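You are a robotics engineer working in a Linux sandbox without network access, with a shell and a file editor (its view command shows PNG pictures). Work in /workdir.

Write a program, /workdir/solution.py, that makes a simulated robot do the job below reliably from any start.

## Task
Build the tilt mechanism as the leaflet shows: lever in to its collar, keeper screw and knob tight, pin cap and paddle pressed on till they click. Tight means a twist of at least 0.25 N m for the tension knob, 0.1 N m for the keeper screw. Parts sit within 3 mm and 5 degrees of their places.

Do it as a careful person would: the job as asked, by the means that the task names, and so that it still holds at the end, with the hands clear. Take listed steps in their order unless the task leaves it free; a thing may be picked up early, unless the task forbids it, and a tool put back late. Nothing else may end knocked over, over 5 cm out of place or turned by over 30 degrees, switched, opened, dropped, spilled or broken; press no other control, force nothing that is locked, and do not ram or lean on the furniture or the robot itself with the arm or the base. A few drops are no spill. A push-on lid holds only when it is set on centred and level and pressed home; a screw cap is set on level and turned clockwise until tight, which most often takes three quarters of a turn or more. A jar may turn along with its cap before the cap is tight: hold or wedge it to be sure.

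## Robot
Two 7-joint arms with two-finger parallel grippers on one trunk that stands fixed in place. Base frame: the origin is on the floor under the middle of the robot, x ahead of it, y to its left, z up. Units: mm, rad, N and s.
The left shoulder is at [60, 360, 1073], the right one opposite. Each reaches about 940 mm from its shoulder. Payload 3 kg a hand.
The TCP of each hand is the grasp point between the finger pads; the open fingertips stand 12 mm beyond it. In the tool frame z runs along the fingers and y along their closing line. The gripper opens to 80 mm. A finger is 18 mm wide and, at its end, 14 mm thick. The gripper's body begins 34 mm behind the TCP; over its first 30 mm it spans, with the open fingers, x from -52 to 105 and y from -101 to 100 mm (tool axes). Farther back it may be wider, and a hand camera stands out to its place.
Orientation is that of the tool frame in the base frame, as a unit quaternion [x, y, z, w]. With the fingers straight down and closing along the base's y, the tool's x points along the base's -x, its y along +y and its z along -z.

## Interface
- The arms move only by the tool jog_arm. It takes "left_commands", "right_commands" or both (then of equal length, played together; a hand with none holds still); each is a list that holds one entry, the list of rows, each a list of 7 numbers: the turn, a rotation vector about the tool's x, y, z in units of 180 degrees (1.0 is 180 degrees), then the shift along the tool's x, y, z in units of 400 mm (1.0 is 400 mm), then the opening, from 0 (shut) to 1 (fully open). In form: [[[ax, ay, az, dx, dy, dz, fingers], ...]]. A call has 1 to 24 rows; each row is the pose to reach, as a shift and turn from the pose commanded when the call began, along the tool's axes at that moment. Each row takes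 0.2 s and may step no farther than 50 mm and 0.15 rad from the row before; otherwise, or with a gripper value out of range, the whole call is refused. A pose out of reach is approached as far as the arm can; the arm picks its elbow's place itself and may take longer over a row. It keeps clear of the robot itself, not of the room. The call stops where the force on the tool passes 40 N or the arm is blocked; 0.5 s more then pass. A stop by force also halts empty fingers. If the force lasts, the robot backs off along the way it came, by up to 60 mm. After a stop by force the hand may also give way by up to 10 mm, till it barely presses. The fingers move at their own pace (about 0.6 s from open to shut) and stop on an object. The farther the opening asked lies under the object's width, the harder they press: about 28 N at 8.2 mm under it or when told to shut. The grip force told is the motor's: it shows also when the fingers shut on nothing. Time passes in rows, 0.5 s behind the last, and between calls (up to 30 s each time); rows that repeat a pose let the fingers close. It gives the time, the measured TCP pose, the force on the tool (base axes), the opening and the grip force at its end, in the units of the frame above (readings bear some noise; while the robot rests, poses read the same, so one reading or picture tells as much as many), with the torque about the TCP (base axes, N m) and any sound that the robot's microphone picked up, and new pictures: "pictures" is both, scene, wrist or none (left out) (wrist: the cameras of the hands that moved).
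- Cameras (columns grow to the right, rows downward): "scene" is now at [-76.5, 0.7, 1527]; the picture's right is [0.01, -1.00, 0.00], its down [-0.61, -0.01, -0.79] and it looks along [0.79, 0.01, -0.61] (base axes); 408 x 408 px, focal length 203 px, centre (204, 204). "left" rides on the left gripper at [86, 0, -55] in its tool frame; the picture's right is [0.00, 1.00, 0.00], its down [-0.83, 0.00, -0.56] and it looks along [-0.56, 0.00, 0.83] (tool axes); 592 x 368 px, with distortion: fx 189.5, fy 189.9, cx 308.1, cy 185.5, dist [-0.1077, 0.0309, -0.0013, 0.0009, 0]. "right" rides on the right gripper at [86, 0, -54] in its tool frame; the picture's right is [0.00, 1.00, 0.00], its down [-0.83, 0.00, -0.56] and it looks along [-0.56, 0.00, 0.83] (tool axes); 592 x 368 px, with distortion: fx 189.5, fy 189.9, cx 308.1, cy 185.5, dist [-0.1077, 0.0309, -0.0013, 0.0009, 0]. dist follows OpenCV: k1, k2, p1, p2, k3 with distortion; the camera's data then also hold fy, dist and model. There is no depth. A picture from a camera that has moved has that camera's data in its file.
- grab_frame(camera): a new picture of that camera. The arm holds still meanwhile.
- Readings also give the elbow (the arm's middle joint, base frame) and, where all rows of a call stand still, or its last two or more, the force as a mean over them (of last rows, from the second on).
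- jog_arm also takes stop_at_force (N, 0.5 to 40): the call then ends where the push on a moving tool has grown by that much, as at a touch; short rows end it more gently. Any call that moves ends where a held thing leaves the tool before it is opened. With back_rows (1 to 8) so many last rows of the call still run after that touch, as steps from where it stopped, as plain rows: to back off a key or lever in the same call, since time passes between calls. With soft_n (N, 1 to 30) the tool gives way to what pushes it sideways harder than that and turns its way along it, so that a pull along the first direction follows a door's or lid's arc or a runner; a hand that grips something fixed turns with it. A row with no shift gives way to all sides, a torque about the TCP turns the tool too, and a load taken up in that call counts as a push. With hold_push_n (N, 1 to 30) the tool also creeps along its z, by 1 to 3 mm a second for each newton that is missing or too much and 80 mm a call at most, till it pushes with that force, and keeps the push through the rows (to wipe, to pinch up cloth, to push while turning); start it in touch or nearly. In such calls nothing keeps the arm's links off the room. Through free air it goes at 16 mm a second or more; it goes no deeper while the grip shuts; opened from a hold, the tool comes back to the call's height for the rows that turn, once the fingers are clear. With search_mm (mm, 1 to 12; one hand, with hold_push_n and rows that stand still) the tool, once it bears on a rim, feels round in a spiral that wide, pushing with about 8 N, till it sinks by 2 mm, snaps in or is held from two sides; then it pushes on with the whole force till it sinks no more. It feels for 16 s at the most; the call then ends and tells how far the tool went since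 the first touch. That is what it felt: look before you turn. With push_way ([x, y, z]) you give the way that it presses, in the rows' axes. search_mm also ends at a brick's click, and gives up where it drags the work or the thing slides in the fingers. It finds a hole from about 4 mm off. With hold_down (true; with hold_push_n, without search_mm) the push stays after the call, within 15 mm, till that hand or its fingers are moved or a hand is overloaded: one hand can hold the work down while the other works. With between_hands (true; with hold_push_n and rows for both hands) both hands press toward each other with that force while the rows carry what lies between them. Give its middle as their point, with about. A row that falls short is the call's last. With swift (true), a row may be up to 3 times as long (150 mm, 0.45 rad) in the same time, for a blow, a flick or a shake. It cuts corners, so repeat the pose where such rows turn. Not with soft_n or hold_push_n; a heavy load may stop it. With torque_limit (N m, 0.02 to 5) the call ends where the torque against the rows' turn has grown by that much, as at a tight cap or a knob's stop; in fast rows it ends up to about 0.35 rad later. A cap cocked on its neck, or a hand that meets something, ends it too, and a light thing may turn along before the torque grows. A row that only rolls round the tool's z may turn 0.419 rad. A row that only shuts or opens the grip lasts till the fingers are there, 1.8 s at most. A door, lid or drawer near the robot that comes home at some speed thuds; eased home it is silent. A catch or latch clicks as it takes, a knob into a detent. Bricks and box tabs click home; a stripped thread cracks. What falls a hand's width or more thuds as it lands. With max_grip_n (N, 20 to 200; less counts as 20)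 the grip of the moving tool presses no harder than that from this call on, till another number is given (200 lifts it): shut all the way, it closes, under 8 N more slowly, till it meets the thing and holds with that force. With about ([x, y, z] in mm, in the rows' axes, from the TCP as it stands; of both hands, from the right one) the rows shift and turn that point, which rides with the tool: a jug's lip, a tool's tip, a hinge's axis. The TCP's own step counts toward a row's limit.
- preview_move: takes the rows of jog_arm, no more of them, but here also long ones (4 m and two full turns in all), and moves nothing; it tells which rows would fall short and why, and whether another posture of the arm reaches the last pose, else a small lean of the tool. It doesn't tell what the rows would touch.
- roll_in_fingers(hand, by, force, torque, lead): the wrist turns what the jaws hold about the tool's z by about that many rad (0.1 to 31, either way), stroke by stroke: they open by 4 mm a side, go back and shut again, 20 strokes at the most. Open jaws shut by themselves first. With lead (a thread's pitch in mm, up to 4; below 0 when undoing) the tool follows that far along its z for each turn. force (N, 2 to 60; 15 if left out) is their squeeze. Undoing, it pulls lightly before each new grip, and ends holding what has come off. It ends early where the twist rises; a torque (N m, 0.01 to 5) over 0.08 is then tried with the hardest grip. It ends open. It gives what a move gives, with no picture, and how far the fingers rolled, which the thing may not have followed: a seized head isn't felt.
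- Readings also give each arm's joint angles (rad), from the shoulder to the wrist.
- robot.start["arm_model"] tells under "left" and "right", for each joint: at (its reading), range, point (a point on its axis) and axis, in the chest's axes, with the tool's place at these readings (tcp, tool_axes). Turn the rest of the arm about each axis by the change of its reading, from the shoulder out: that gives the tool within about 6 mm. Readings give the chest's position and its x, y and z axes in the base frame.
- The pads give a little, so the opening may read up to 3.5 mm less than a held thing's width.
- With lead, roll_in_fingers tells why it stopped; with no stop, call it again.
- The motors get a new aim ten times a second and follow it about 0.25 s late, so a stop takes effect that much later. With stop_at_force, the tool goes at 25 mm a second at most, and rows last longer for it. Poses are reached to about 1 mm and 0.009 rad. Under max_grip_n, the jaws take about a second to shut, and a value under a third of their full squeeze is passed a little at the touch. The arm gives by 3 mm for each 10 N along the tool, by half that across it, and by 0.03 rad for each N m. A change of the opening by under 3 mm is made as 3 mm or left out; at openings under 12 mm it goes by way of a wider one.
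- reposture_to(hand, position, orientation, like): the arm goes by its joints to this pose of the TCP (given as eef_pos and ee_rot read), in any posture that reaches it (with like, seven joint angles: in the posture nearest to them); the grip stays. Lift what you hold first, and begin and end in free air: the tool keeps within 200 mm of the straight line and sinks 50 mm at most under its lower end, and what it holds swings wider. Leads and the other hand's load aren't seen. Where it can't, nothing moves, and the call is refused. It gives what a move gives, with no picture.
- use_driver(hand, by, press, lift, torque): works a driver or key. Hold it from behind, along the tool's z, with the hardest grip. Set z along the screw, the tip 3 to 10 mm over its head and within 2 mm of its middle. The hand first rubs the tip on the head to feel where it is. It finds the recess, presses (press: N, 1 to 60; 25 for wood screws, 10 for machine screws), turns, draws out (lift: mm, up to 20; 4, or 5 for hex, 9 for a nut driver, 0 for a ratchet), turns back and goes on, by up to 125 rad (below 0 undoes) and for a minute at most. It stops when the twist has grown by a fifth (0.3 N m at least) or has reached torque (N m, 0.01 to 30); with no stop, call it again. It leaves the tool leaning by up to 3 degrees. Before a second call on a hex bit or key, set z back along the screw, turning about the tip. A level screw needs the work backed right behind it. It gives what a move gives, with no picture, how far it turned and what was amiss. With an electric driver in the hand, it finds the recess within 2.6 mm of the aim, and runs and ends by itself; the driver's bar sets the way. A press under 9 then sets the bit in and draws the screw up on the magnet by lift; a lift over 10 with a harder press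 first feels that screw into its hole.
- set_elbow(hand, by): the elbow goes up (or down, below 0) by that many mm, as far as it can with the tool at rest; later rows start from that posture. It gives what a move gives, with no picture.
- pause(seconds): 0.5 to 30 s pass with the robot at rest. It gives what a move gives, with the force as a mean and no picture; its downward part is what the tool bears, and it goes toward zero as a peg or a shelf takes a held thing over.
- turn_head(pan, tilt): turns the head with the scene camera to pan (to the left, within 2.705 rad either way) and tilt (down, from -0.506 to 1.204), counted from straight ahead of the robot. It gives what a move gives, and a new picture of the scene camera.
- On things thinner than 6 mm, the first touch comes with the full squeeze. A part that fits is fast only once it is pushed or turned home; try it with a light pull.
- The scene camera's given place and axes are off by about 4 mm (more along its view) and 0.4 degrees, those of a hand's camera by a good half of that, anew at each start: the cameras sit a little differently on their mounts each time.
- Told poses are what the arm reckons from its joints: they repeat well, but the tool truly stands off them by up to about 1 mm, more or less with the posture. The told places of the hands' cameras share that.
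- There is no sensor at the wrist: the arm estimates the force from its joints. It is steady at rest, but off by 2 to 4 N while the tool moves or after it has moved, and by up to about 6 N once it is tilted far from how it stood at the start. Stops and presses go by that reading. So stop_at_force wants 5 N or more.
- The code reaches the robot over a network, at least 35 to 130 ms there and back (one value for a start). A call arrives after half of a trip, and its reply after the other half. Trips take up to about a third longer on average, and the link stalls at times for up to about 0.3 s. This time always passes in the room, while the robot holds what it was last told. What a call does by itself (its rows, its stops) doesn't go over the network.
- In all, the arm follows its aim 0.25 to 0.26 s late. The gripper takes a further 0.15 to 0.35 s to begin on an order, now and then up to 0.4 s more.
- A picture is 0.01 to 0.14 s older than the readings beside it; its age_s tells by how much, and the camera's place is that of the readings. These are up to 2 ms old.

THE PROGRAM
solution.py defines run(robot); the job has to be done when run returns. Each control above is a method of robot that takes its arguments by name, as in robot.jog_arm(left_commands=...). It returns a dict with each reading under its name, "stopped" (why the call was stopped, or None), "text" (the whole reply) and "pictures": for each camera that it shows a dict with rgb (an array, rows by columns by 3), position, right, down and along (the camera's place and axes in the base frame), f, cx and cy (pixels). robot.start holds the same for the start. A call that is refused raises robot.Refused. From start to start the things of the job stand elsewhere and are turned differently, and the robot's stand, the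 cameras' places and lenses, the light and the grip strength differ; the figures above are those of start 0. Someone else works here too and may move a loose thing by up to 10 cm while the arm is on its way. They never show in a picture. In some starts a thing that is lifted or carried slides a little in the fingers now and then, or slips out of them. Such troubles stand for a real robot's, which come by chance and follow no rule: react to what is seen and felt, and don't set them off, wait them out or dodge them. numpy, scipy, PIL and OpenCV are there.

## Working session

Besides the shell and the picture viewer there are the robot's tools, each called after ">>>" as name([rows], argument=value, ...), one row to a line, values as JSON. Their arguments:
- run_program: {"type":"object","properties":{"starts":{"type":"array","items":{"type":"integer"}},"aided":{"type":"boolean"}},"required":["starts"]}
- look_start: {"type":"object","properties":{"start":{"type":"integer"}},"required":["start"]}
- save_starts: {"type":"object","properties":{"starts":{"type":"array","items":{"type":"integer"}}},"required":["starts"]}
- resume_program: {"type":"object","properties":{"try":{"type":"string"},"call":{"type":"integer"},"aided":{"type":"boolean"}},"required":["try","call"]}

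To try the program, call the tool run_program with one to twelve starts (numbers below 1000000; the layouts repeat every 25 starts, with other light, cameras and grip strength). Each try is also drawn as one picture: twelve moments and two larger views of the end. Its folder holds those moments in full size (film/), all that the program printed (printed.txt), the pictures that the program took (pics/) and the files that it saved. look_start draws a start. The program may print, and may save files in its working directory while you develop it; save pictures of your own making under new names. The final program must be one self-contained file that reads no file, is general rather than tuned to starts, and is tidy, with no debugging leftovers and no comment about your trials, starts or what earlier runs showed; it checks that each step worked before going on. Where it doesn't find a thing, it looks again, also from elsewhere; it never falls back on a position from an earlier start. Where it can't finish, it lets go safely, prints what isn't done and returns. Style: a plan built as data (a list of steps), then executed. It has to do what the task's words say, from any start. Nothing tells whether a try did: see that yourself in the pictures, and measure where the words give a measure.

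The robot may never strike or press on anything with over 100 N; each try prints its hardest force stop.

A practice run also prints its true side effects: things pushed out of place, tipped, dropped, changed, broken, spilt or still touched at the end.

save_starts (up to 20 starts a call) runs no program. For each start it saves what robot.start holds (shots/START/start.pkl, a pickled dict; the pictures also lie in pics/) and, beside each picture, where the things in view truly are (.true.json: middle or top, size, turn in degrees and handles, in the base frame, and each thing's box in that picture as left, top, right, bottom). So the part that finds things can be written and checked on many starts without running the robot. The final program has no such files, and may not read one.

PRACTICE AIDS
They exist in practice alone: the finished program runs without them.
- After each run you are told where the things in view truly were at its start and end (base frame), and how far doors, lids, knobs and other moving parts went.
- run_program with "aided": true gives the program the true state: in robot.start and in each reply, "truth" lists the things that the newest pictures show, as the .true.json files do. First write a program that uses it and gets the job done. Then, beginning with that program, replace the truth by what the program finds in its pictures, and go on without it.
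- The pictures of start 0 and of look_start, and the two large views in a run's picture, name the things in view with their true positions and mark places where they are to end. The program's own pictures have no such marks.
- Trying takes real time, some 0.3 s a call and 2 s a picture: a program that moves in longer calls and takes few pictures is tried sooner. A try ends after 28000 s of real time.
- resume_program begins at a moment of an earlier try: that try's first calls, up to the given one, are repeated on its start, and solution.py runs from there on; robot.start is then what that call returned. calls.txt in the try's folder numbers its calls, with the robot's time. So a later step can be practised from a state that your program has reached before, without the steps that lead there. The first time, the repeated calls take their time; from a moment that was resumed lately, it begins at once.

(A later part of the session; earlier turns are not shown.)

```bash
cd /workdir; cat src/d_hand.py src/b_models.py
```

```text
# ---------------------------------------------------------------- arms

class Arm:
    """The kinematics of one arm, for many postures at once."""

    def __init__(self, model, chest):
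        self.at, self.limits = np.array(model["at"]), np.array(model["range"])
        self.limits[3, 0] = max(self.limits[3, 0], 0.5)
        self.axes, self.points = unit(model["axis"]) @ chest[:3, :3].T, apply(chest, model["point"])
        self.tool = chest @ rigid(np.transpose(model["tool_axes"]), model["tcp"])
        self.cross = np.array([np.cross(np.eye(3), axis) for axis in self.axes])

    def forward(self, joints):
        """The tool's poses, and the joints' axes and points."""
        n = len(joints)
        rotation, origin = np.tile(np.eye(3), (n, 1, 1)), np.zeros((n, 3))
        axes, points = np.zeros((n, 7, 3)), np.zeros((n, 7, 3))
        for j, k in enumerate(self.cross):
            t = (joints[:, j] - self.at[j])[:, None, None]
            axes[:, j], points[:, j] = rotation @ self.axes[j], rotation @ self.points[j] + origin
            rotation = rotation @ (np.eye(3) + np.sin(t) * k + (1 - np.cos(t)) * (k @ k))
            origin = points[:, j] - rotation @ self.points[j]
        poses = np.tile(np.eye(4), (n, 1, 1))
        poses[:, :3, :3], poses[:, :3, 3] = rotation, origin
        return poses @ self.tool, axes, points

    def solve(self, goals, seeds, rounds=30):
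        """Joint angles for the goals, found from the seeds, and whether each goal is reached."""
        joints = np.array(np.broadcast_to(seeds, (len(goals), 7)), float)
        low, high = self.limits[:, 0] + 0.04, self.limits[:, 1] - 0.04
        for _ in range(rounds):
            poses, axes, points = self.forward(joints)
            error = np.c_[(goals[:, :3, 3] - poses[:, :3, 3]) / 300,
                          np.radians(rotvec(goals[:, :3, :3] @ poses[:, :3, :3].transpose(0, 2, 1)))]
            if norm(error).max() < 1e-3:
                break
            jacobian = np.concatenate([np.cross(axes, poses[:, None, :3, 3] - points) / 300, axes], 2).transpose(0, 2, 1)
            ease = np.tile([1, 1, 0.35, 1, 1, 1, 1], (len(goals), 1))
            for _ in range(2):
                eased = (jacobian * ease[:, None]).transpose(0, 2, 1)
                step = (eased @ np.linalg.solve(jacobian @ eased + 1e-3 * np.eye(6), error[..., None]))[..., 0]
                ease = ease * ~(((joints <= low) & (step < 0)) | ((joints >= high) & (step > 0)))
            step *= np.minimum(1, 0.4 / np.maximum(np.abs(step).max(1), 1e-9))[:, None]
            joints = np.clip(joints + step, low, high)
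        return joints, norm(error) < 4e-3

    def links(self, joints):
        """Points along the forearm and the wrist of each posture; the arm is about 60 mm thick around them."""
        points = self.forward(joints)[2]
        return np.stack([points[:, 3] + share * (points[:, 4] - points[:, 3]) for share in np.linspace(0.2, 1, 7)], 1)

    def awkward(self, joints):
        room = np.minimum(joints - self.limits[:, 0], self.limits[:, 1] - joints)
        cost = (np.maximum(1 - room / 0.45, 0) ** 2).sum(1) * 4 + np.maximum(np.abs(joints[:, 2]) - 0.3, 0) * 2
        return cost + 0.1 * np.abs(joints[:, 6]) + 0.2 * np.abs(joints[:, 4]) + 0.4 * np.maximum(1.4 - joints[:, 3], 0)

    def strain(self, goals):
        """For each goal how awkward its easiest posture is (infinite if there is none), and that posture."""
        goals = np.array(goals)
        seeds = [(0.2, 0.4, 0.1, 1.6, 0, 1.1, roll) for roll in (0.4, -2.2)]
        joints, reached = self.solve(np.concatenate([goals] * len(seeds)), np.repeat(seeds, len(goals), 0))
        cost = np.where(reached, self.awkward(joints), np.inf).reshape(len(seeds), -1)
        return cost.min(0), joints.reshape(len(seeds), -1, 7)[cost.argmin(0), np.arange(len(goals))]


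class Hand:
    """One arm's gripper and camera, and the plain motions."""

    shapes = {}

    def __init__(self, robot, name):
        self.robot, self.name, self.side = robot, name, 1 if name == "left" else -1
        chest = rigid(np.transpose(robot.start["chest axes"]), robot.start["chest position"])
        self.arm = Arm(robot.start["arm_model"][name], chest)
        self.mount, self.wood = np.zeros(6), np.array([185.0, 157, 117])
        self.other = None
        self.held = self.move = self.grip = None  # the part in the fingers, the move planned for it, and the grip as measured
        self.lost = False  # whether the robot has told of a loss since the fingers last moved
        self.sounds, self.barred = [], []  # barred: poses that the hand failed to get to
        self.read(robot.start)
        self.aim, self.asked = self.pose, min(self.opening, 80)  # what the robot was last told
        self.doubt = np.zeros(2)  # the variance of the aim's place and turn, in units of that of one reading
        self.lens = inv(self.pose) @ camera_pose(robot.start["pictures"][name])

    def read(self, reply):
        self.pose = rigid(Rotation.from_quat(reply[self.name + "_ee_rot"]).as_matrix(), reply[self.name + "_eef_pos"])
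        self.opening, self.joints = reply[self.name + "_opening"], np.array(reply[self.name + "_joint angles"])
        self.force, self.moment = np.array(reply[self.name + "_force"]), np.array(reply[self.name + "_moment"])

    def call(self, control, **arguments):
        try:
            reply = getattr(self.robot, control)(**arguments)
        except self.robot.Refused as refusal:
            raise Trouble(f"the robot refused a call: {refusal}") from refusal
        self.read(reply)
        self.other.read(reply)
        self.lost |= "left the tool" in (reply["stopped"] or "")
        self.sounds += [line for line in reply["text"].splitlines() if line.startswith("heard")]
        return reply

    def work(self, control, **arguments):
        """Calls one of the controls that move the hand by themselves."""
        reply = self.call(control, hand=self.name, **arguments)
        self.aim, self.doubt = self.pose, np.ones(2)
        return reply

    @property
    def drift(self):
        """How far the upper arm has wandered round its own axis."""
        return abs(self.joints[2])

    def reposture(self, goal):
        self.work("reposture_to", position=goal[:3, 3].tolist(), like=self.arm.strain([goal])[1][0].tolist(),
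                  orientation=Rotation.from_matrix(goal[:3, :3]).as_quat().tolist())

    def shape(self, opening=None):
        key = int(round(self.opening if opening is None else opening))
        if key not in self.shapes:
            self.shapes[key] = gripper_shape(key)
            self.shapes[key].front = copy.copy(self.shapes[key])
            self.shapes[key].front.solids = self.shapes[key].solids[:5]
        return self.shapes[key]

    def look(self):
        picture = self.robot.grab_frame(camera=self.name)["pictures"][self.name]
        self.pose = camera_pose(picture) @ inv(self.lens)
        return Shot(picture, self)

    def rows(self, poses, openings=None, partner=None, **options):
        """Runs through the poses, one a row, till they are done or a call is stopped. partner: the other hand's."""
        jobs = [(self, poses, openings or [self.asked] * len(poses))]
        jobs += [(self.other, partner, [self.other.asked] * len(poses))] if partner else []
        for first in range(0, len(poses), 24):
            commands, last = {}, min(first + 24, len(poses)) - 1
            for hand, goals, widths in jobs:
                steps = [inv(hand.aim) @ goal for goal in goals[first:last + 1]]
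                rows = [[*(rotvec(step) / 180), *(step[:3, 3] / 400), np.clip(width / 80, 0, 1)]
                        for step, width in zip(steps, widths[first:])]
                commands[hand.name + "_commands"] = [np.array(rows).tolist()]
            reply = self.call("jog_arm", **commands, **options)
            row = re.search(r"row (\d+)", reply["stopped"] or "")
            for hand, goals, widths in jobs:
                hand.asked = widths[last]
                hand.track([hand.aim, *goals[first:last + 1]][:int(row[1]) + 1 if row else None], reply["stopped"])
            if reply["stopped"] or self.short_of(poses[last]):
                break
        return reply

    def track(self, poses, stopped):
        """Rows count from the commanded pose, which is not told: reckons it from the rows run and the readings."""
        a, b = poses[-2:]
        way, moved = b[:3, 3] - a[:3, 3], apart(poses[0], b)
        self.aim = blend(a, b, np.clip((self.pose - a)[:3, 3] @ way / (way @ way + 0.01), -3, 1)) if stopped else b
        self.doubt += (bool(stopped) + self.doubt[1] * (moved / 100) ** 2 + 0.02, 0.002)
        askew = norm(rotvec(inv(self.aim) @ self.pose)) > 1.5 + 3 * norm(self.moment)
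        if askew or self.short_of(self.aim) or "now the measured one" in (stopped or ""):
            self.aim, self.doubt = self.pose, np.ones(2)
        elif moved > 2 and norm(self.force) < 4.5:
            gain = self.doubt / (self.doubt + 1)
            place = blend(self.aim, self.pose, gain[0])[:3, 3]
            self.aim, self.doubt = blend(self.aim, self.pose, gain[1]), self.doubt * (1 - gain)
            self.aim[:3, 3] = place

    def route(self, goals, step=40, degrees=7.5, start=None):
        """Rows along straight lines through the goals."""
        poses, last = [], self.aim if start is None else start
        for goal in goals:
            n = max(norm(goal[:3, 3] - last[:3, 3]) / step, norm(rotvec(inv(last) @ goal)) / degrees) - 1e-6
            poses += [blend(last, goal, share) for share in np.linspace(0, 1, int(np.ceil(n)) + 1)[1:]]
            last = goal
        return poses

    def sweep(self, start, goal, joints):
        """Rows along a straight line, the wrist rolling the way that its joints allow; the last joints, or None."""
        leaning = swing(start[:3, 2], goal[:3, 2])
        lean, roll = rotvec(leaning), heading(inv(leaning @ start) @ goal)
        rolls = np.array([roll, roll - 360 * np.sign(roll)])

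        def between(roll, share):
            pose = turn(lean, norm(lean) * share) @ start @ turn(Z, roll * share)
            pose[:3, 3] = start[:3, 3] + share * (goal[:3, 3] - start[:3, 3])
            return pose

        cost, misses = np.abs(rolls) / 360, np.zeros(2)
        for share in np.linspace(0, 1, 9):
            joints, reached = self.arm.solve(np.array([between(r, share) for r in rolls]), joints, 14)
            cost, misses = cost + self.arm.awkward(joints) * (1 if share == 1 else 0.3), misses + ~reached
        best = (cost + 20 * misses).argmin()
        n = int(max(norm(goal[:3, 3] - start[:3, 3]) / 30, (norm(lean) + abs(rolls[best])) / 8)) + 1
        return [between(rolls[best], share) for share in np.linspace(0, 1, n + 1)[1:]], None if misses[best] else joints[best]

    def line(self, *goals, step=40, rest=0, **options):
        return self.rows(self.route(goals, step) + [goals[-1]] * rest or [goals[-1]], **options)

    def miss(self, goal):
        return apart(self.pose, goal)

    def failures(self, goal):
        return sum(apart(goal, pose) < 10 for pose in self.barred)

    def short_of(self, goal):
        """Whether the tool is farther from the goal than the arm's give explains."""
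        return self.miss(goal) > 5 + 0.5 * norm(self.force)

    def feel(self, *goals, force=6, step=2):
        """Goes slowly through the goals; tells whether a touch or a loss stopped it."""
        return bool(self.line(*goals, step=step, stop_at_force=force)["stopped"])

    def rise(self, height):
        """Lifts the tool after a downward push, under which the arm has given."""
        self.aim = shift(0, 0, (self.pose - self.aim)[2, 3] - 0.3 * self.force[2]) @ self.aim
        self.line(shift(0, 0, height + 0.3 * self.force[2]) @ self.aim, step=4)

    def fingers(self, opening):
        if abs(min(opening, 80) - self.asked) > 0.5:
            self.rows([self.aim] * 3, [min(opening, 80)] * 3)
            self.lost = False

    def bears(self, grip):
        """Whether the load is still there, with the opening that the grip should have."""
        return not self.lost and max(grip.width - grip.doubt - 4.5, 0.8) < self.opening < grip.width + 3

    def pinches(self):
        """Whether anything at all is left between the fingers once they have come to rest."""
        self.rows([self.aim] * 6)
        return self.bears(self.grip) or self.opening > self.grip.squeeze + 2.5


def plate_shape():
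    """x runs toward the stud, y to the side of the pin's head, z up from the foot."""
    s = Shape(4).box((-125, 125), (-88, 88), (0, 18)).box((-112.5, 112.5), (-58.4, 45.1), (18, 20.8), edges=False)
    half = [(83.7, 45.1), (83.7, 80.3), (112.5, 80.3), (112.5, -80.3), (83.7, -80.3), (83.7, -58.4)]
    s.loop([(x, y, 20.5) for x, y in half + [(-x, y) for x, y in half[::-1]]])
    for side in (1, -1):
        s.prism([(-98.2, 20.5), (39.7, 20.5), (39.7, 32), (21.7, 65), (-62.5, 65), (-98.2, 28)],
                *sorted((30.2 * side, 33 * side)), axes=(0, 2, 1))
        for y in (30.2 * side, 33 * side):
            s.ring((PIVOT[0], y, PIVOT[1]), Y, 4.6).ring((LEVER_HOLE[0], y, LEVER_HOLE[1]), Y, 4.3)
        s.ring((98.4, 67.2 * side, 23), Z, 6.6).ring((-98.4, 67.2 * side, 23), Z, 6.6)
    s.rod(20.5, 31.3, 3.1, at=(PEG, 0)).rod(20.5, 82, 3.8, at=(STUD, 0))
    for y in ((-57.6, -54.2), (-36.8, -33.3)):
        s.box((-87.3, -63.4), y, (55.7, 58))
    return s.box((-87.3, -63.4), (-57.6, -33.3), (20.5, 55.7)).ring((*SCREW_HOLE, 55.7), Z, 2.7)


def housing_shape():
    s = Shape(3).box((-75, 8.4), (-28.8, 28.8), (0, 50.7)).box((8.4, 74.8), (-24.4, 24.4), (0, 3.6))
    s.rod(50.7, 77.2, 19.5, at=(SOCKET, 0)).ring((SOCKET, 0, 77.2), Z, 15.2).ring((51.2, 0, 5.5), Z, 10.3)
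    for y in (-28.8, 28.8):
        s.ring((-9.4, y, 22.3), Y, 4.3).ring((-61.5, y, 31), Y, 4.3)
    return s


def keeper_shape():
    s = Shape(2).box((-26.2, -0.9), (-7.6, 7.6), (18, 40.3)).box((-0.9, 25.9), (-7.6, 7.6), (18, 20.5))
    s.box((-26.2, -18.5), (-7.6, 7.6), (0, 18)).box((-9.2, -0.9), (-7.6, 7.6), (0, 18))
    return s.ring((15.9, 0, 20.5), Z, 3)


def paddle_shape():
    outline = [(-9, 24), (9, 24), (21.3, 41), (21.3, 70.5), (15, 77), (-15, 77), (-21.3, 70.5), (-21.3, 41)]
    return Shape(3).prism(outline, -7.7, 7.7, axes=(1, 2, 0)).rod(0, 24, 7.5)


def gripper_shape(opening):
    """In the tool's frame; all but the fingers is drawn a little too large."""
    s = Shape().prism([(-21, -32), (21, -32), (34, -72), (34, -122), (-34, -122), (-34, -72)], -106, 106, (0, 2, 1), False)
    for side in (1, -1):
        y = lambda d: side * (opening / 2 + d)
        s.box((-9.2, 9.2), sorted((y(0), y(14))), (-5, 12.4), False)
        s.prism([(y(8), -5), (y(14), -5), (y(26), -24), (y(26), -34), (y(10), -34)], -10.5, 10.5, (1, 2, 0), False)
    s.box((-55, -25), (-27, 27), (-86, -34), False).box((20, 78), (-83, -20), (-150, -103), False)
    s.prism([(73, -56), (93, -42), (117, -66), (100, -86), (30, -104), (30, -83)], -22, 22, (0, 2, 1), False)
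    return s.rod(-290, -100, 50, edges=False)


def board_shape():
    """The parts board with its wooden cradles; z is 0 on its top."""
    s = Shape(10).loop([(-175, -450, 0), (175, -450, 0), (175, 450, 0), (-175, 450, 0)])
    for x, half, places, top in ((-134, 10, (295, 340), 15), (-139, 10, (-110, -270), 15),
                                 (-78, 21, (-155,), 30), (-78, 31, (-248, -316), 30)):
        for y in places:
            s.box((x - half, x + half), (y - 6, y + 6), (0, top), False)
    return s.box((-155, -125), (-405, -375), (0, 16), False).rod(0, 7, 10, at=(-5, 325), edges=False)


def surroundings_shape():
    """The room that the leaflet and the cloth take up behind the board, and the board's label."""
    s = Shape().prism([(190, -9), (400, -9), (400, 300), (365, 300)], -340, 340, (0, 2, 1), False)
    return s.box((60, 300), (480, 700), (-9, 80), False).box((-174, -154), (314, 444), (-2, -1), False)


def pad_marks(opening):
    """The edges between the dark pads and the fingers, as the hand's own camera sees them."""
    s = Shape(1.5)
    for side in (1, -1):
        inner, outer = side * (opening / 2 + 2), side * (opening / 2 + 9)
        s.line((9.6, inner, 8), (9.6, outer, 8)).line((9.6, outer, 7), (9.6, outer, -4.8))
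        s.line((8.6, outer, -5.85), (-8.6, outer, -5.85)).line((-9.6, outer - side, -5.85), (-9.6, inner + side, -5.85))
    return s


# Places on the plate and in the housing.
PEG, STUD, SOCKET = -20.3, 65.4, -35.5
PIVOT, LEVER_HOLE, SCREW_HOLE = (5.8, 43), (-46.2, 52), (-75.3, -45.5)

# Round parts have their z along their axis and their origin at the end that goes in first.
SHAPES = {
    "board": board_shape(),
    "surroundings": surroundings_shape(),
    "plate": plate_shape(),
    "stop": Shape(2).rod(0, 14, 11).ring((0, 0, 14), Z, 4.3),
    "housing": housing_shape(),
    "pin": Shape(2).turned((0, 2.3), (4, 3.9), (78, 3.9), (78, 7.9), (91.5, 7.9)),
    "cap": Shape(1.5).turned((0, 8.4), (15.2, 8.4), (16.7, 7)),
    "spring": Shape(2.5).rod(0, 39.2, 17).ring((0, 0, 39.2), Z, 13.1),
    "sleeve": Shape(3).rod(0, 37, 23).ring((0, 0, 37), Z, 18.5),
    "washer": Shape(2).rod(0, 4.8, 17.1).ring((0, 0, 4.8), Z, 5.3),
    "knob": Shape(3).turned((0, 16), (4, 16), (4, 24.3), (9, 26.7), (37, 26.7), (42, 24.3)),
    "lever": Shape(3).turned((0, 2.4), (5, 3.8), (74, 3.8), (74, 8.7), (77.3, 8.7), (77.3, 3.8), (220, 3.8)),
    "keeper": keeper_shape(),
    "screw": Shape(1).turned((0, 2.35), (11.7, 2.35), (11.7, 4.8), (14.5, 4.8), (15.6, 3.7)),
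    "paddle": paddle_shape(),
    "gas lift": Shape(4).turned((0, 12), (25, 13.9), (85, 13.9), (85, 24.4), (200, 24.4)),
    "screwdriver": Shape(3).turned((0, 1.2), (4, 2.3), (103.5, 2.3), (103.5, 10.3), (107.5, 12.7), (126.5, 12.5), (152, 16),
                                   (195.5, 16.8), (204, 10)).ring((0, 0, 126.5), Z, 12.6).ring((0, 0, 191.5), Z, 16.8),
}

SHAPES["screwdriver"].corners[:, 0] *= 0.8  # its handle is flatter than it is wide

SEATS = {
    "stop": shift(PEG, 0, 21),
    "housing": shift(14.8, 0, 21),
    "pin": frame(Y, (PIVOT[0], -45, PIVOT[1])),
    "cap": frame(-Y, (PIVOT[0], -33.3, PIVOT[1])),
    "spring": shift(STUD, 0, 25),
    "sleeve": shift(STUD, 0, 25),
    "washer": shift(STUD, 0, 65),
    "knob": shift(STUD, 0, 70),
    "lever": frame(-Y, (LEVER_HOLE[0], 41, LEVER_HOLE[1])),
    "keeper": shift(SCREW_HOLE[0] + 15.9, SCREW_HOLE[1], 37.7) @ turn(Z, 180),
    "screw": shift(*SCREW_HOLE, 46.5),
    "paddle": frame(-Y, (LEVER_HOLE[0], -157.3, LEVER_HOLE[1])),
    "gas lift": shift(14.8 + SOCKET, 0, 72),
}

BOARD, TABLE = 749.0, 740.0
WORK = shift(-55, 55, 0) @ turn(Z, -10)  # here the plate has all its feet on the board, and both hands reach all round it
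```

```bash
cd /workdir; cat src/g_moves.py; cat dev/off.py; cat dev/logx.py; cat dev/lab151.py; cat dev/res.py; cat dev/build.sh
```

```text
# ---------------------------------------------------------------- choosing grips, picking up and setting down

@dataclass(eq=False)
class Place:
    """Where a part is taken or let go."""
    pose: np.ndarray
    shifts: np.ndarray  # from that pose to where the part comes from, in the base frame
    play: float  # how much wider than the part the fingers stand
    leans: tuple = (0,)  # how far the part may lean when it is let go, as shares of the angle at which it would fall over
    scoops: list = field(default_factory=list)  # further grips for the part as it lies here
    rated: dict = field(default_factory=dict)


@dataclass
class Move:
    cost: float
    hand: Hand
    name: str
    grip: Grip
    source: np.ndarray  # the part's pose, turned as the grip wants it
    target: Place


def on_floor(pose):
    return Place(pose, np.outer((0, 20, 50), Z), 12)


def in_seat(bench, name):
    seat, way = bench.seat(name), np.array(PARTS[name].way, float)
    return Place(seat, np.linspace(way[-1], way[0], 3) @ seat[:3, :3].T, 8)


def slid(tool, step):
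    """The tool moved by as much of the step as lets the open fingers slide past what is between them."""
    return shift(step - tool[:3, 1] * (tool[:3, 1] @ step)) @ tool


def leaning(name, pose, grip, share):
    """The part tipped so that the hand stands more upright, by a share of the angle at which it would fall over."""
    corners, middle = apply(pose, SHAPES[name].corners), apply(pose, SHAPES[name].middle)
    side, feet = unit((pose @ grip.pose)[:3, 2] * (1, 1, 0) + 1e-6 * X), corners[corners[:, 2] < corners[:, 2].min() + 1]
    edge = feet[(feet @ side).argmax()]
    degrees = share * np.clip(np.degrees(np.arctan2((edge - middle) @ side, middle[2] - edge[2])), 0, 56)
    return grounded(name, about(pose, edge, turn(np.cross(Z, side), degrees)), edge[2] + 0.22 * degrees)


def access(bench, hand, name, grip, place, cloud):
    """The cost of having a part in the grip at the place, and its pose there with the best of its turns."""
    if (hand, grip) not in place.rated:
        turned = [place.pose @ spin for spin in PARTS[name].turns]
        for share in place.leans:
            poses = [leaning(name, pose, grip, share) if share else pose for pose in turned]
            ways = [[slid(pose @ grip.pose, step) for step in place.shifts] for pose in poses]
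            ways = [[way[0], way[0] @ shift(0, 0, -40), *way[1:]] for way in ways]
            slant = [grip.rough * 2 * (1 + way[0][2, 2] + 2 * abs(way[0][2, 1])) for way in ways]
            best, cost = bench.rate(hand, ways, grip.width + min(place.play, grip.play), cloud, slant)
            place.rated[hand, grip] = cost + 4 * share, None if best is None else poses[best]
            if best is not None:
                break
    return place.rated[hand, grip]


def from_above(name, grip, place):
    """Whether the hand would come anywhere near from above."""
    return ((place.pose[2, :3] @ PARTS[name].turns[:, :3, :3]) @ grip.pose[:3, 2]).min() < 0.8 * place.leans[-1] - 0.2


def transfer(bench, hands, name, source, target, rough, cloud):
    """The cheapest move of a part from one place to another, or None."""
    best, same_side_up = None, (source.pose[2, :3] @ PARTS[name].turns[:, :3, :3] @ target.pose[2, :3]).max() > 0.6
    for grip, hand in itertools.product(sorted(PARTS[name].grips + source.scoops * int(same_side_up), key=lambda g: g.cost), hands):
        if best and best.cost < grip.cost + 1.5:
            break
        if grip.hand not in (None, hand.name):
            continue
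        if grip.rough and not (rough and from_above(name, grip, source) and from_above(name, grip, target)):
            continue
        cost = grip.cost
        for place in sorted((source, target), key=lambda p: -len(p.rated)):
            cost += access(bench, hand, name, grip, place, cloud)[0] if cost < np.inf else 0
        if cost < (best.cost if best else np.inf):
            best = Move(cost, hand, name, grip, source.rated[hand, grip][1], target)
    return best


def scoops(bench, name, cloud):
    """Rough grips on a small part from whichever side has room; it may turn as the fingers close."""
    pose, shape, hand, found = bench.poses[name], SHAPES[name], bench.left, []
    corners, cloud = apply(pose, shape.corners), cloud[norm(cloud - pose[:3, 3]) < 330]
    centre = (corners.min(0) + corners.max(0)) / 2
    for yaw, pitch, x in itertools.product(range(0, 360, 15), (0, -15, 15, -30, 30, -45), (0, 4, -4, 7, -7)):
        tool = turn(Z, yaw) @ turn(Y, pitch) @ DOWN
        across = (corners - centre) @ tool[:3, 1]
        width = np.ptp(across)
        tool = shift(centre) @ tool @ shift(x, (across.min() + across.max()) / 2, -9.6)
        rise = max(1 - bench.headroom(hand.shape(width + 8), tool), 0)
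        tool = shift(0, 0, rise) @ tool
        room = min(gap(hand.shape(width + 8), shift(0, 0, up) @ tool, cloud) for up in (0, 20))
        if rise < 0.15 * np.ptp(corners[:, 2]) and room > 1 and hand.shape(width + 8).distance(apply(inv(tool), corners)).min() > 1:
            cost = 2 + abs(pitch) / 15 + abs(x) / 4 + 2 * width / shape.size.min() + 4 / (room + 1)
            found.append(Grip(inv(pose) @ tool, width, cost, True, width - shape.size.min() / 2, 8 + 4 * (room > 4)))
    return sorted(found, key=lambda grip: grip.cost)[:80]


def free_spots(bench, name):
    """Spots that are free and away from the work; roomy, near ones on the side of the part's hand come first."""
    spots = apply(bench.board, list(itertools.product(range(-150, 61, 10), range(-550, 551, 10), [0])))
    spots[:, 2] = floor(bench.board, spots)
    radius = np.ptp(apply(resting(name, *PARTS[name].rests[0]), SHAPES[name].corners), axis=0)[:2].min() / 2
    room = np.minimum(cKDTree(bench.points(name)[:, :2]).query(spots[:, :2])[0], np.abs(beyond(bench.board, spots)) + 15) - radius
    across = np.maximum(-bench.hand_for(name).side * spots[:, 1] + spots[:, 0] - 760, 0)
    merit = np.minimum(room, 70) - 0.08 * norm(spots - bench.middle(name)) - 0.5 * across
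    merit[(room < 24) | (norm(spots - (bench.board @ WORK)[:3, 3]) < 190 + radius)] = -np.inf
    for _ in range(6):
        if merit.max() > -np.inf:
            spot = spots[merit.argmax()]
            merit[norm(spots - spot) < 60] = -np.inf
            yield spot


def free_poses(bench, name, spot, rests):
    """The poses in which a part can lie at the spot."""
    shape, cloud = SHAPES[name], bench.points(name)
    for rest in rests:
        for yaw in range(0, 1 if PARTS[name].spin < 180 and abs(rest[0]) == 90 else 360, 30):
            pose = shift(spot) @ turn(Z, yaw) @ resting(name, *rest)
            if gap(shape, pose, cloud) > 15 and np.ptp(floor(bench.board, apply(pose, shape.corners), -4)) == 0:
                yield pose


def routes(bench, name, source, onward, poses, cloud):
    """Yields the cheapest first move of the routes that stop over at one, two, three of the poses; None where there is none."""
    own, stations, goals, rough = bench.hand_for(name), [on_floor(pose) for pose in poses], [(onward, 0)], False
    while True:
        reached = {}
        for station, (goal, rest) in itertools.product(stations, goals):
            move = station not in reached and transfer(bench, [own], name, station, goal or station, rough, cloud)
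            if move:
                reached[station] = move.cost + rest
        goals = [(replace(station, leans=(0, 0.5, 0.8), rated={}), rest) for station, rest in sorted(reached.items(), key=lambda r: r[1])]
        moves = ((transfer(bench, [own, own.other], name, source, goal, True, cloud), rest) for goal, rest in goals)
        moves = itertools.islice((replace(move, cost=move.cost + rest) for move, rest in moves if move), 6)
        yield min(moves, key=lambda move: move.cost, default=None)
        stations, rough = [station for station in stations if station not in reached], True


def stopover(bench, name, onward, cloud):
    """The first of the fewest moves after which a part's own hand can take it to the onward place; or None."""
    source = replace(on_floor(bench.poses[name]), scoops=scoops(bench, name, cloud) if name in PEBBLES else [])
    for place, hands, rough in [(source, bench.hands, True)] + [(onward, [bench.hand_for(name)], False)] * bool(onward):
        if not transfer(bench, hands, name, place, place, rough, cloud):
            return None
    proper, others = ([routes(bench, name, source, onward, free_poses(bench, name, spot, rests), cloud) for spot in free_spots(bench, name)]
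                      for rests in (PARTS[name].rests[:1], PARTS[name].rests))
    return next(filter(None, map(next, proper + others[:3] * 3)), None)


def pick(bench, move):
    """Looks once more from right above, takes the part and lifts it."""
    hand, name, grip = move.hand, move.name, move.grip
    bench.park(hand.other)
    bench.travel(hand, slid(move.source @ grip.pose, 50 * Z), grip.width + grip.play)
    found = Evidence([hand.look()], bench.board, bench.things(name)).refit(name, move.source)
    if found.support < 0.1:
        hand.barred.append(move.source @ grip.pose)
        bench.vain[name].append(bench.middle(name))
        raise Trouble(f"the {name} is no longer where it was")
    bench.poses[name], tool = found.pose, found.pose @ grip.pose
    bench.homes.setdefault(name, found.pose)
    hand.feel(slid(tool, 40 * Z), slid(tool, 8 * Z), step=5)
    hand.feel(tool)
    arrived = norm(hand.pose[:3, 3] - tool[:3, 3]) < 2.5
    if arrived:
        hand.fingers(grip.squeeze)
    if not (arrived and hand.bears(grip)):
        hand.barred.append(tool)
        bench.vain[name].append(bench.middle(name))
        hand.fingers(grip.width + grip.play)
        hand.feel(slid(hand.aim, 50 * Z), force=12, step=5)
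        raise Trouble(f"the {hand.name} hand did not get hold of the {name}")
    x, _, z = (inv(tool) @ hand.pose)[:3, 3]
    hand.held, hand.move, hand.grip = name, replace(move, source=found.pose), replace(grip, pose=grip.pose @ shift(x, 0, z))
    del bench.poses[name]
    hand.line(shift(0, 0, 25) @ hand.aim, step=6)
    if not hand.bears(grip):
        raise Trouble(f"the {name} did not stay in the {hand.name} hand")


def approach(bench, hand, place):
    """Carries the load to where its way into the place begins; returns the turn that it has there."""
    cost, pose = access(bench, hand, hand.held, hand.move.grip, replace(place, rated={}), bench.cloud(hand))
    if cost == np.inf:
        raise Trouble(f"there is no room to place the {hand.held}")
    bench.travel(hand, shift(place.shifts[-1]) @ pose @ hand.grip.pose)
    return inv(place.pose) @ pose


def let_go(hand):
    hand.fingers(hand.grip.width + min(hand.grip.play, 8))
    hand.held = hand.grip = None
    hand.feel(hand.aim @ shift(0, 0, -45), force=12, step=5)


def set_down(bench, hand, place):
    name = hand.held
    spin = approach(bench, hand, replace(place, shifts=place.shifts[:2]))
    check_load(bench, hand, hand.look())
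    hand.feel(shift(0, 0, -4) @ place.pose @ spin @ hand.grip.pose, force=10 if name == "plate" else 5)
    bench.poses[name] = place.pose
    let_go(hand)


def movable(bench, *but):
    return [name for name in ("stop", "housing", "cap", "spring", "sleeve", "knob", "keeper", "screw", "paddle")
            if name in bench.poses and name not in but]


def direct_move(bench, name, target, hands, gone=()):
    """The move that takes a part straight to the target if the things named in gone were away, or None."""
    return transfer(bench, hands, name, on_floor(bench.poses[name]), replace(target, rated={}), False, bench.points(name, *gone))


def next_move(bench, name, target, hands, gone=()):
    """The move that takes a part to the target, else one that brings it to a better place first; or None."""
    loose = bench.points(name, "plate", "board", *bench.mounted, *gone)
    if target and min(gap(SHAPES[name], shift(step) @ target.pose, loose) for step in target.shifts) < 2:
        return None
    direct = target and direct_move(bench, name, target, hands, gone)
    leans = PARTS[name].rests[0] == UPRIGHT and 6 < angle(bench.poses[name][:3, 2], Z) < 45
    if direct and not leans and direct.hand.failures(direct.source @ direct.grip.pose) < 2:
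        return direct
    return stopover(bench, name, target and replace(target, rated={}), bench.points(name, *gone)) or direct


def in_the_way(bench, name, target, hands, waiting, planner):
    """The part without which, and without the nearer ones, the planner finds a move; or None."""
    ends = [bench.middle(name)] + ([target.pose[:3, 3]] if target else [])
    others = sorted(movable(bench, name, *waiting), key=lambda other: norm(bench.middle(other) - ends).min())[:4]
    if planner is next_move and "gas lift" in set(bench.poses) - {name, *waiting}:  # last, as it may roll outside its cradle
        others.append("gas lift")
    return next((other for i, other in enumerate(others) if planner(bench, name, target, hands, others[:i + 1])), None)


def beside_plate(bench, name):
    """Whether a part lies along one of the long sides of the plate on which the work has begun."""
    if not bench.mounted:
        return False
    x, y, _ = np.abs(apply(inv(bench.poses["plate"]), bench.middle(name)))
    return x < 135 and 88 < y < 118


def fetch(bench, name, target=None, waiting=()):
    """Takes a part in a grip that suits the target or, without one, some free place; returns the move.

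    Where no grip does, the part or its neighbours are moved first.
    """
    for _ in range(6):
        locate(bench, name)
        hands = bench.hands if name == "plate" else [bench.hand_for(name)]
        move, blocker = next_move(bench, name, target, hands), None
        if not move or (target and move.grip.cost >= AWKWARD):
            blocker = in_the_way(bench, name, target, hands, waiting, direct_move if move else next_move)
        if blocker and (not move or next_move(bench, blocker, None, ())):
            set_aside(bench, blocker, (name, *waiting))
            continue
        if not move:
            break
        pick(bench, move)
        if not target or move.target.pose is target.pose:
            return move
        set_down(bench, move.hand, move.target)
    if beside_plate(bench, name):
        part_from_plate(bench, name)
        raise Trouble(f"the {name} lay against the plate")
    bench.vain[name].append(bench.middle(name))
    raise Trouble(f"there is no way to take the {name}")


def set_aside(bench, name, waiting=()):
    move = fetch(bench, name, waiting=waiting)
    set_down(bench, move.hand, move.target)
"""Offline look at a plain run's pictures."""
import sys,json,glob,os,types,numpy as np,cv2
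sys.path.insert(0,'/workdir')
S=types.ModuleType('S'); sys.modules['S']=S
exec(compile(''.join(open(f).read() for f in sorted(glob.glob('/workdir/src/*.py'))),'S','exec'),S.__dict__)
globals().update({k:v for k,v in S.__dict__.items() if not k.startswith('__')})
from PIL import Image
import pickle
class Run:
    def __init__(s,name):
        s.dir='/workdir/runs/%s/pics/'%name
        s.files=sorted(glob.glob(s.dir+'*.png'),key=lambda f:int(os.path.basename(f).split('_')[0]))
        s.by={int(os.path.basename(f).split('_')[0]):f for f in s.files if 'scene' not in f}
        start=pickle.load(open('/workdir/shots/%s/start.pkl'%name.split('start')[1],'rb'))
        s.B=Bench(types.SimpleNamespace(start=start))
        for h in s.B.hands:
            own=[s.shot(n) for n in [n for n,f in s.by.items() if h.name in f and n>0][:5]]
            find_pads(h,own[:3]); calibrate(h,own)
    def shot(s,n,opening=80):
        f=s.by[n]; pic=json.load(open(f[:-3]+'json')); pic['rgb']=np.array(Image.open(f).convert('RGB'))
        h=s.B.left if 'left' in f else s.B.right
        h.pose=camera_pose(pic)@inv(h.lens); h.opening=h.asked=opening
        sh=Shot(pic,h); sh.no=n; return sh
def draw(sh,items,crop,scale=4):
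    im=cv2.resize(np.uint8(np.clip(255*(sh.rgb/255)**.6,0,255)),None,fx=scale,fy=scale,interpolation=cv2.INTER_CUBIC)
    for (name,pose),c in zip(items,[(0,255,0),(255,0,0),(0,255,255),(255,255,0),(255,0,255)]):
        for u,v in sh.outline(SHAPES[name],pose)[1]: cv2.circle(im,(int((u+.5)*scale),int((v+.5)*scale)),1,c,-1)
    (u,v),r=sh.project(np.array(crop[0],float)).round().astype(int),crop[1]
    im=np.pad(im,((r*scale,r*scale),(r*scale,r*scale),(0,0)))
    return im[v*scale:(v+2*r)*scale,u*scale:(u+2*r)*scale][::-1,::-1]
def sheet(ims,cols,out='/workdir/tmp/a.png'):
    ims=list(ims)+[0*ims[0]]*(-len(ims)%cols)
    Image.fromarray(np.vstack([np.hstack(ims[i:i+cols]) for i in range(0,len(ims),cols)])).save(out)
R=lambda v,n=1:np.round(v,n).tolist()


# ================================================================ DEV LOGGER (not part of the final program)
import pickle, os, json, time, traceback, sys
_NAMES={'mechanism plate':'plate','rubber stop':'stop','rocker housing':'housing','pivot pin':'pin','tension spring':'spring','spring sleeve':'sleeve','spring washer':'washer','height lever':'lever','lever keeper':'keeper','short gas lift':'gas lift','pin cap':'cap','tension knob':'knob','height paddle':'paddle','cross screwdriver':'screwdriver','keeper screw':'screw'}
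class _D: calls=0; pics=0; clock=0; truth={}; fresh=set(); f=None; bench=None; shots=[]; step=0
def _log(*a):
    if _D.f is None: _D.f=open('log.txt','a',buffering=1)
    _D.f.write('%4d %6.1f '%(_D.calls,_D.clock)+' '.join(str(x) for x in a)+'\n')
def _r(v,n=1): return np.round(np.asarray(v,float),n).tolist()
def _where(): return '>'.join(f.name for f in traceback.extract_stack()[:-2] if not f.name.startswith(('_','<')) and f.name not in('run','attempt','call','rows','line','main','wrapper'))[-70:]
def _err(name,pose):
    t=_D.truth.get(name)
    if t is None: return 'notruth'
    e=apply(pose,SHAPES[name].middle)-np.array(t['centre'])
    s='err%s'%_r(e)
    if name in('plate','housing','keeper'): s+=' dyaw %.1f'%((heading(pose)-t['yaw']-(-90 if name=='keeper' else 90)+180)%360-180)
    return s+(' tilt %.0f'%t.get('tilt',0))+('' if name in _D.fresh else ' STALE')
def _rel(name):
    t,p=_D.truth.get(name),_D.truth.get('plate')
    if not t or not p: return ''
    P=shift(p['centre'][0],p['centre'][1],749)@turn(Z,p['yaw']+90)
    return 'true-in-plate %s want %s'%(_r(apply(inv(P),t['centre'])),_r(apply(SEATS[name],SHAPES[name].middle)) if name in SEATS else '')
_call=Hand.call
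def _call2(self,control,**a):
    try: reply=_call(self,control,**a)
    finally: _D.calls+=1
    _D.clock=reply.get('clock',0)
    opts={k:(len(v[0]) if k.endswith('commands') else v) for k,v in a.items()}
    extra=[l for l in reply['text'].splitlines() if l.startswith('heard')] if control=='jog_arm' else [l for l in reply['text'].splitlines() if not l.startswith(('left_','right_','chest','head ','clock'))]
    _log(self.name[0],control[:4],str(opts).replace('_commands','').replace("'",'').replace('stop_at_force','saf'),'p',_r(self.pose[:3,3]),'z',_r(self.pose[:3,2],2),'F',_r(self.force),*(['M %.2f'%self.moment[2]] if 'hold_push_n' in a else []),'op %.1f'%self.opening,
         'q',_r(self.joints,1),'STOP:'+str(reply['stopped']) if reply['stopped'] else '',extra or '',_where())
    return reply
Hand.call=_call2
_track=Hand.track
def _track2(self,poses,stopped):
    _track(self,poses,stopped)
    if apart(poses[0],poses[-1])>.01:
        with open('track.txt','a') as f: f.write(json.dumps([_D.calls,self.name,bool(stopped),self.held,_r((poses[-1]-poses[-2])[:3,3],2),_r((self.pose-poses[-1])[:3,3],2),_r(rotvec(self.pose@inv(poses[-1])),2),_r(self.force),_r(self.doubt,2),round(apart(poses[0],poses[-1]),1)])+'\n')
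Hand.track=_track2
def _look(self):
    reply=self.robot.grab_frame(camera=self.name); _D.calls+=1; _D.pics+=1; _D.clock=reply.get('clock',_D.clock)
    _D.fresh=set()
    for x in reply.get('truth') or []:
        n=_NAMES.get(x['name'],x['name']); _D.truth[n]=x; _D.fresh.add(n)
    pic=reply['pictures'][self.name]; self.pose=camera_pose(pic)@inv(self.lens); shot=Shot(pic,self); shot.no=_D.calls; B=_D.bench
    os.makedirs('shots',exist_ok=True)
    pickle.dump(dict(pic={**pic,'rgb':cv2.imencode('.png',np.asarray(pic['rgb'],np.uint8))[1]},hand=self.name,truth=dict(_D.truth),fresh=_D.fresh,state=_state(B)),open('shots/%04d.pkl'%_D.calls,'wb'))
    _log(self.name[0],'LOOK',_where())
    return shot
Hand.look=_look
def _state(B):
    return dict(poses=dict(B.poses),mounted=dict(B.mounted),missing=dict(B.missing),watcher=B.watcher and B.watcher.name,homes=dict(B.homes),screw_tight=B.screw_tight,calls=_D.calls,step=_D.step,truth=dict(_D.truth),
        hands=[dict(mount=h.mount,wood=h.wood,held=h.held,grip=h.grip and dict(vars(h.grip)),sounds=list(h.sounds),barred=list(h.barred),aim=h.aim,asked=h.asked,doubt=h.doubt.copy(),move=h.move and (dict(vars(h.move.grip)),h.move.source),lens=h.lens,pose=h.pose,joints=h.joints,opening=h.opening) for h in B.hands])
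_fit=fit
def fit(shape,pose,shots,slack,*a,**k):
    f=_fit(shape,pose,shots,slack,*a,**k); who=sys._getframe(1).f_code.co_name
    if who not in('examine','<listcomp>','find_board','loosen','<genexpr>'):
        n=next(n for n,s in SHAPES.items() if s is shape)
        _log('  FIT',who,n,'shots',[getattr(s,'no',0) for s in shots],'sup %.2f n %d'%(f.support,f.count),'moved',_r(apply(f.pose,shape.middle)-apply(pose,shape.middle)),'turned',_r(rotvec(f.pose@inv(pose))),_err(n,f.pose))
    return f
_exam=Evidence.examine
def _exam2(self,name,pose):
    f=_exam(self,name,pose)
    if sys._getframe(1).f_code.co_name=='confirm': _log('  EXAM',name,'sup %.2f n %d'%(f.support,f.count),_err(name,f.pose))
    return f
Evidence.examine=_exam2
_search=Evidence.search
def _search2(self,name,*a,**k):
    t=time.process_time(); fits=_search(self,name,*a,**k)
    _log('  SEARCH',name,' | '.join('%.2f %s'%(f.support,_err(name,f.pose)) for f in distinct(name,fits)[:3]),'cpu %.1f'%(time.process_time()-t))
    return fits
Evidence.search=_search2
_scr=Evidence.scrutinise
def _scr2(self,name,*a):
    f=_scr(self,name,*a); _log('  SCRUT',name,[s.no for s in self.shots],'sup %.2f'%f.support,_err(name,f.pose),_r(apply(f.pose,SHAPES[name].middle),0),_r(f.pose[:3,2],2)); return f
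Evidence.scrutinise=_scr2
_confirm=confirm
def confirm(B,name,pose,least):
    f=_confirm(B,name,pose,least); ok=name in B.poses; _log('  CONFIRM',name,ok,'sup %.2f'%f.support,_err(name,B.poses[name]) if ok else '', 'z',_r(B.poses[name][:3,2],2) if ok else ''); return f
_pick=pick
def pick(B,m):
    _log('  PICK',m.name,m.hand.name,'grip',PARTS[m.name].grips.index(m.grip) if m.grip in PARTS[m.name].grips else 'S','w %.0f'%m.grip.width,'lean %.0f'%angle((m.source@m.grip.pose)[:3,2],-Z),'cost %.1f'%m.cost,'to',_r(m.target.pose[:3,3])); return _pick(B,m)
_seat=check_seat
def check_seat(B,h,name):
    try: return _seat(B,h,name)
    finally: _log('  SEAT',name,name in B.mounted,_rel(name))
_insert=insert
def insert(B,h,spin):
    name=h.held
    try: return _insert(B,h,spin)
    finally: _log('  INSERTED',name,name in B.mounted,'in seat frame',_r((inv(B.seat(name))@h.pose@inv(h.grip.pose))[:3,3]))
_seated=seated
def seated(B,name,shots):
    p=_seated(B,name,shots); _log('  SEATED',name,p is not None,[s.no for s in shots],_rel(name)); return p
_stroke=stroke
def stroke(B,h,nudge):
    r=_stroke(B,h,nudge); t=_D.truth.get('screw',{'centre':'','yaw':''})
    _log('  STROKE height %.1f'%r[0],r[1],'stray',_r(r[2][:2]),'screw',t['centre'],t['yaw'],'op %.1f'%h.opening); return r
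_ftip=find_tip
def find_tip(shot,length):
    t=_ftip(shot,length); _log('  TIP',None if t is None else _r(t),'op %.1f'%shot.opening); return t
_load=check_load
def check_load(B,h,shot):
    before=B.pose(h.held); _load(B,h,shot); _log('  LOAD',h.held,'moved',_r((B.pose(h.held)-before)[:3,3]),_err(h.held,B.pose(h.held)))
_cal=calibrate
def calibrate(h,*a):
    p=_cal(h,*a); _log('  MOUNT',h.name,_r(h.mount,2),'' if p is None else _err('plate',p)); return p
_tinit=Trouble.__init__
def _tinit2(self,*a): _tinit(self,*a); _log('TROUBLE',*a,_where())
Trouble.__init__=_tinit2
_carry=attempt
def attempt(B,action,*a):
    _D.bench=B; k=next((i for i,p in enumerate(PLAN) if p[1] is action and p[2:]==a),-1)
    _log('==== STEP',k,action.__name__,*(a if k>=0 else ()),'cpu %.0f'%time.process_time())
    if k>=0:
        _D.step=k
        if not os.path.exists('state%02d.pkl'%k): pickle.dump(_state(B),open('state%02d.pkl'%k,'wb'))
    if _D.step>_CFG.get('until',99): raise SystemExit
    return _carry(B,action,*a)
_CFG=json.load(open('/workdir/tmp/cfg.json')) if os.path.exists('/workdir/tmp/cfg.json') else {}
_binit=Bench.__init__
def _binit2(B,robot):
    if 'state' in _CFG:
        first=pickle.load(open(_CFG['start'],'rb'))
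        for k in('arm_model','pictures'): robot.start[k]=first[k]
    else: pickle.dump({k:robot.start[k] for k in robot.start},open('start.pkl','wb'))
    _binit(B,robot); _D.bench=B
    for x in robot.start.get('truth') or []: _D.truth[_NAMES.get(x['name'],x['name'])]=x
    if 'state' in _CFG:
        s=pickle.load(open(_CFG['state'],'rb')); _D.calls=s['calls']; _D.truth=s['truth']
        B.poses,B.mounted,B.missing,B.homes=s["poses"],s["mounted"],s.get("missing",{}),s.get("homes",{}); B.screw_tight=s.get("screw_tight",False); B.watcher=s['watcher'] and getattr(B,s['watcher'])
        for h,d in zip(B.hands,s['hands']):
            for k in('mount','wood','held','sounds','barred','aim','asked','lens','doubt'): setattr(h,k,d[k])
            h.move=d['move'] and Move(0,h,h.held,Grip(**d['move'][0]),d['move'][1],None)
            h.grip=d['grip'] and Grip(**d['grip'])
Bench.__init__=_binit2
_run=run
def run(robot):
    global print
    real=print
    if 'choices' in _CFG:
        r=robot.start; pic=next(iter(r['pictures'].values()))
        _CFG.update(min(_CFG['choices'],key=lambda c:min(norm(np.array(a)-(r.get(h+'_eef_pos') or [0,0,0])) for a,h in zip(c['at'],('left','right'))) if 'left_eef_pos' not in r else norm(np.array(c['at'][0])-r['left_eef_pos'])+norm(np.array(c['at'][1])-r['right_eef_pos'])))
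    def print(*a):
        _log('PRINT',*a)
        if not any(str(a[0])==p[0] for p in PLAN): real(str(_D.step),*a)
    if 'state' in _CFG:
        k=pickle.load(open(_CFG['state'],'rb'))['step']
        PLAN[:k]=[('skip',lambda b:None)]*k
    try: _run(robot)
    except SystemExit: real('until')
    except Exception:
        _log('CRASH',traceback.format_exc()); real('CRASH',traceback.format_exc()[-400:])
    _log('END cpu %.0f'%time.process_time())


# ================================================================ DEV: resume 065_start151 after the pin's slip
_binit3=Bench.__init__
def _binit4(B,robot):
    cur=dict(robot.start); robot.start.update(pickle.load(open('/workdir/shots/151/start.pkl','rb'))); _binit3(B,robot)
    for h in B.hands: h.read(cur); h.aim=h.pose; h.asked=min(h.opening,80)
    B.left.line(shift(0,0,80)@B.left.aim); B.left.line(parked(B.left))
Bench.__init__=_binit4
def _survey(B):
    keep={n:PARTS.pop(n) for n in('stop','housing')}
    survey(B); PARTS.update(keep); B.mounted={n:SEATS[n] for n in keep}
    _log('SURVEYED',{n:_err(n,p) for n,p in B.poses.items() if n in PARTS})
PLAN[0]=('find the parts',_survey)
PLAN[1]=('skip',lambda b:None)
PLAN[3]=PLAN[4]=PLAN[1]
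"""res.py RUN CALL [RUN CALL ...]: prepares tmp/cfg.json to resume from the pictures taken at these calls"""
import sys,pickle,json
cfg=[]
for run,call in zip(sys.argv[1::2],map(int,sys.argv[2::2])):
    s=pickle.load(open(f'/workdir/runs/{run}/shots/{call:04d}.pkl','rb'))['state']
    pickle.dump(s,open(f'/workdir/tmp/st_{run}_{call}.pkl','wb'))
    cfg.append({'state':f'/workdir/tmp/st_{run}_{call}.pkl','start':f'/workdir/runs/{run}/start.pkl','at':[h['pose'][:3,3].tolist() for h in s['hands']]})
    print(run,'step',s['step'],'calls',s['calls'])
json.dump({'choices':cfg},open('/workdir/tmp/cfg.json','w'))
#!/bin/sh
# build.sh [extra files]: concatenates src/*.py and the extras into solution.py
cd /workdir; cat src/*.py "$@" > solution.py; python3 -m py_compile solution.py
```

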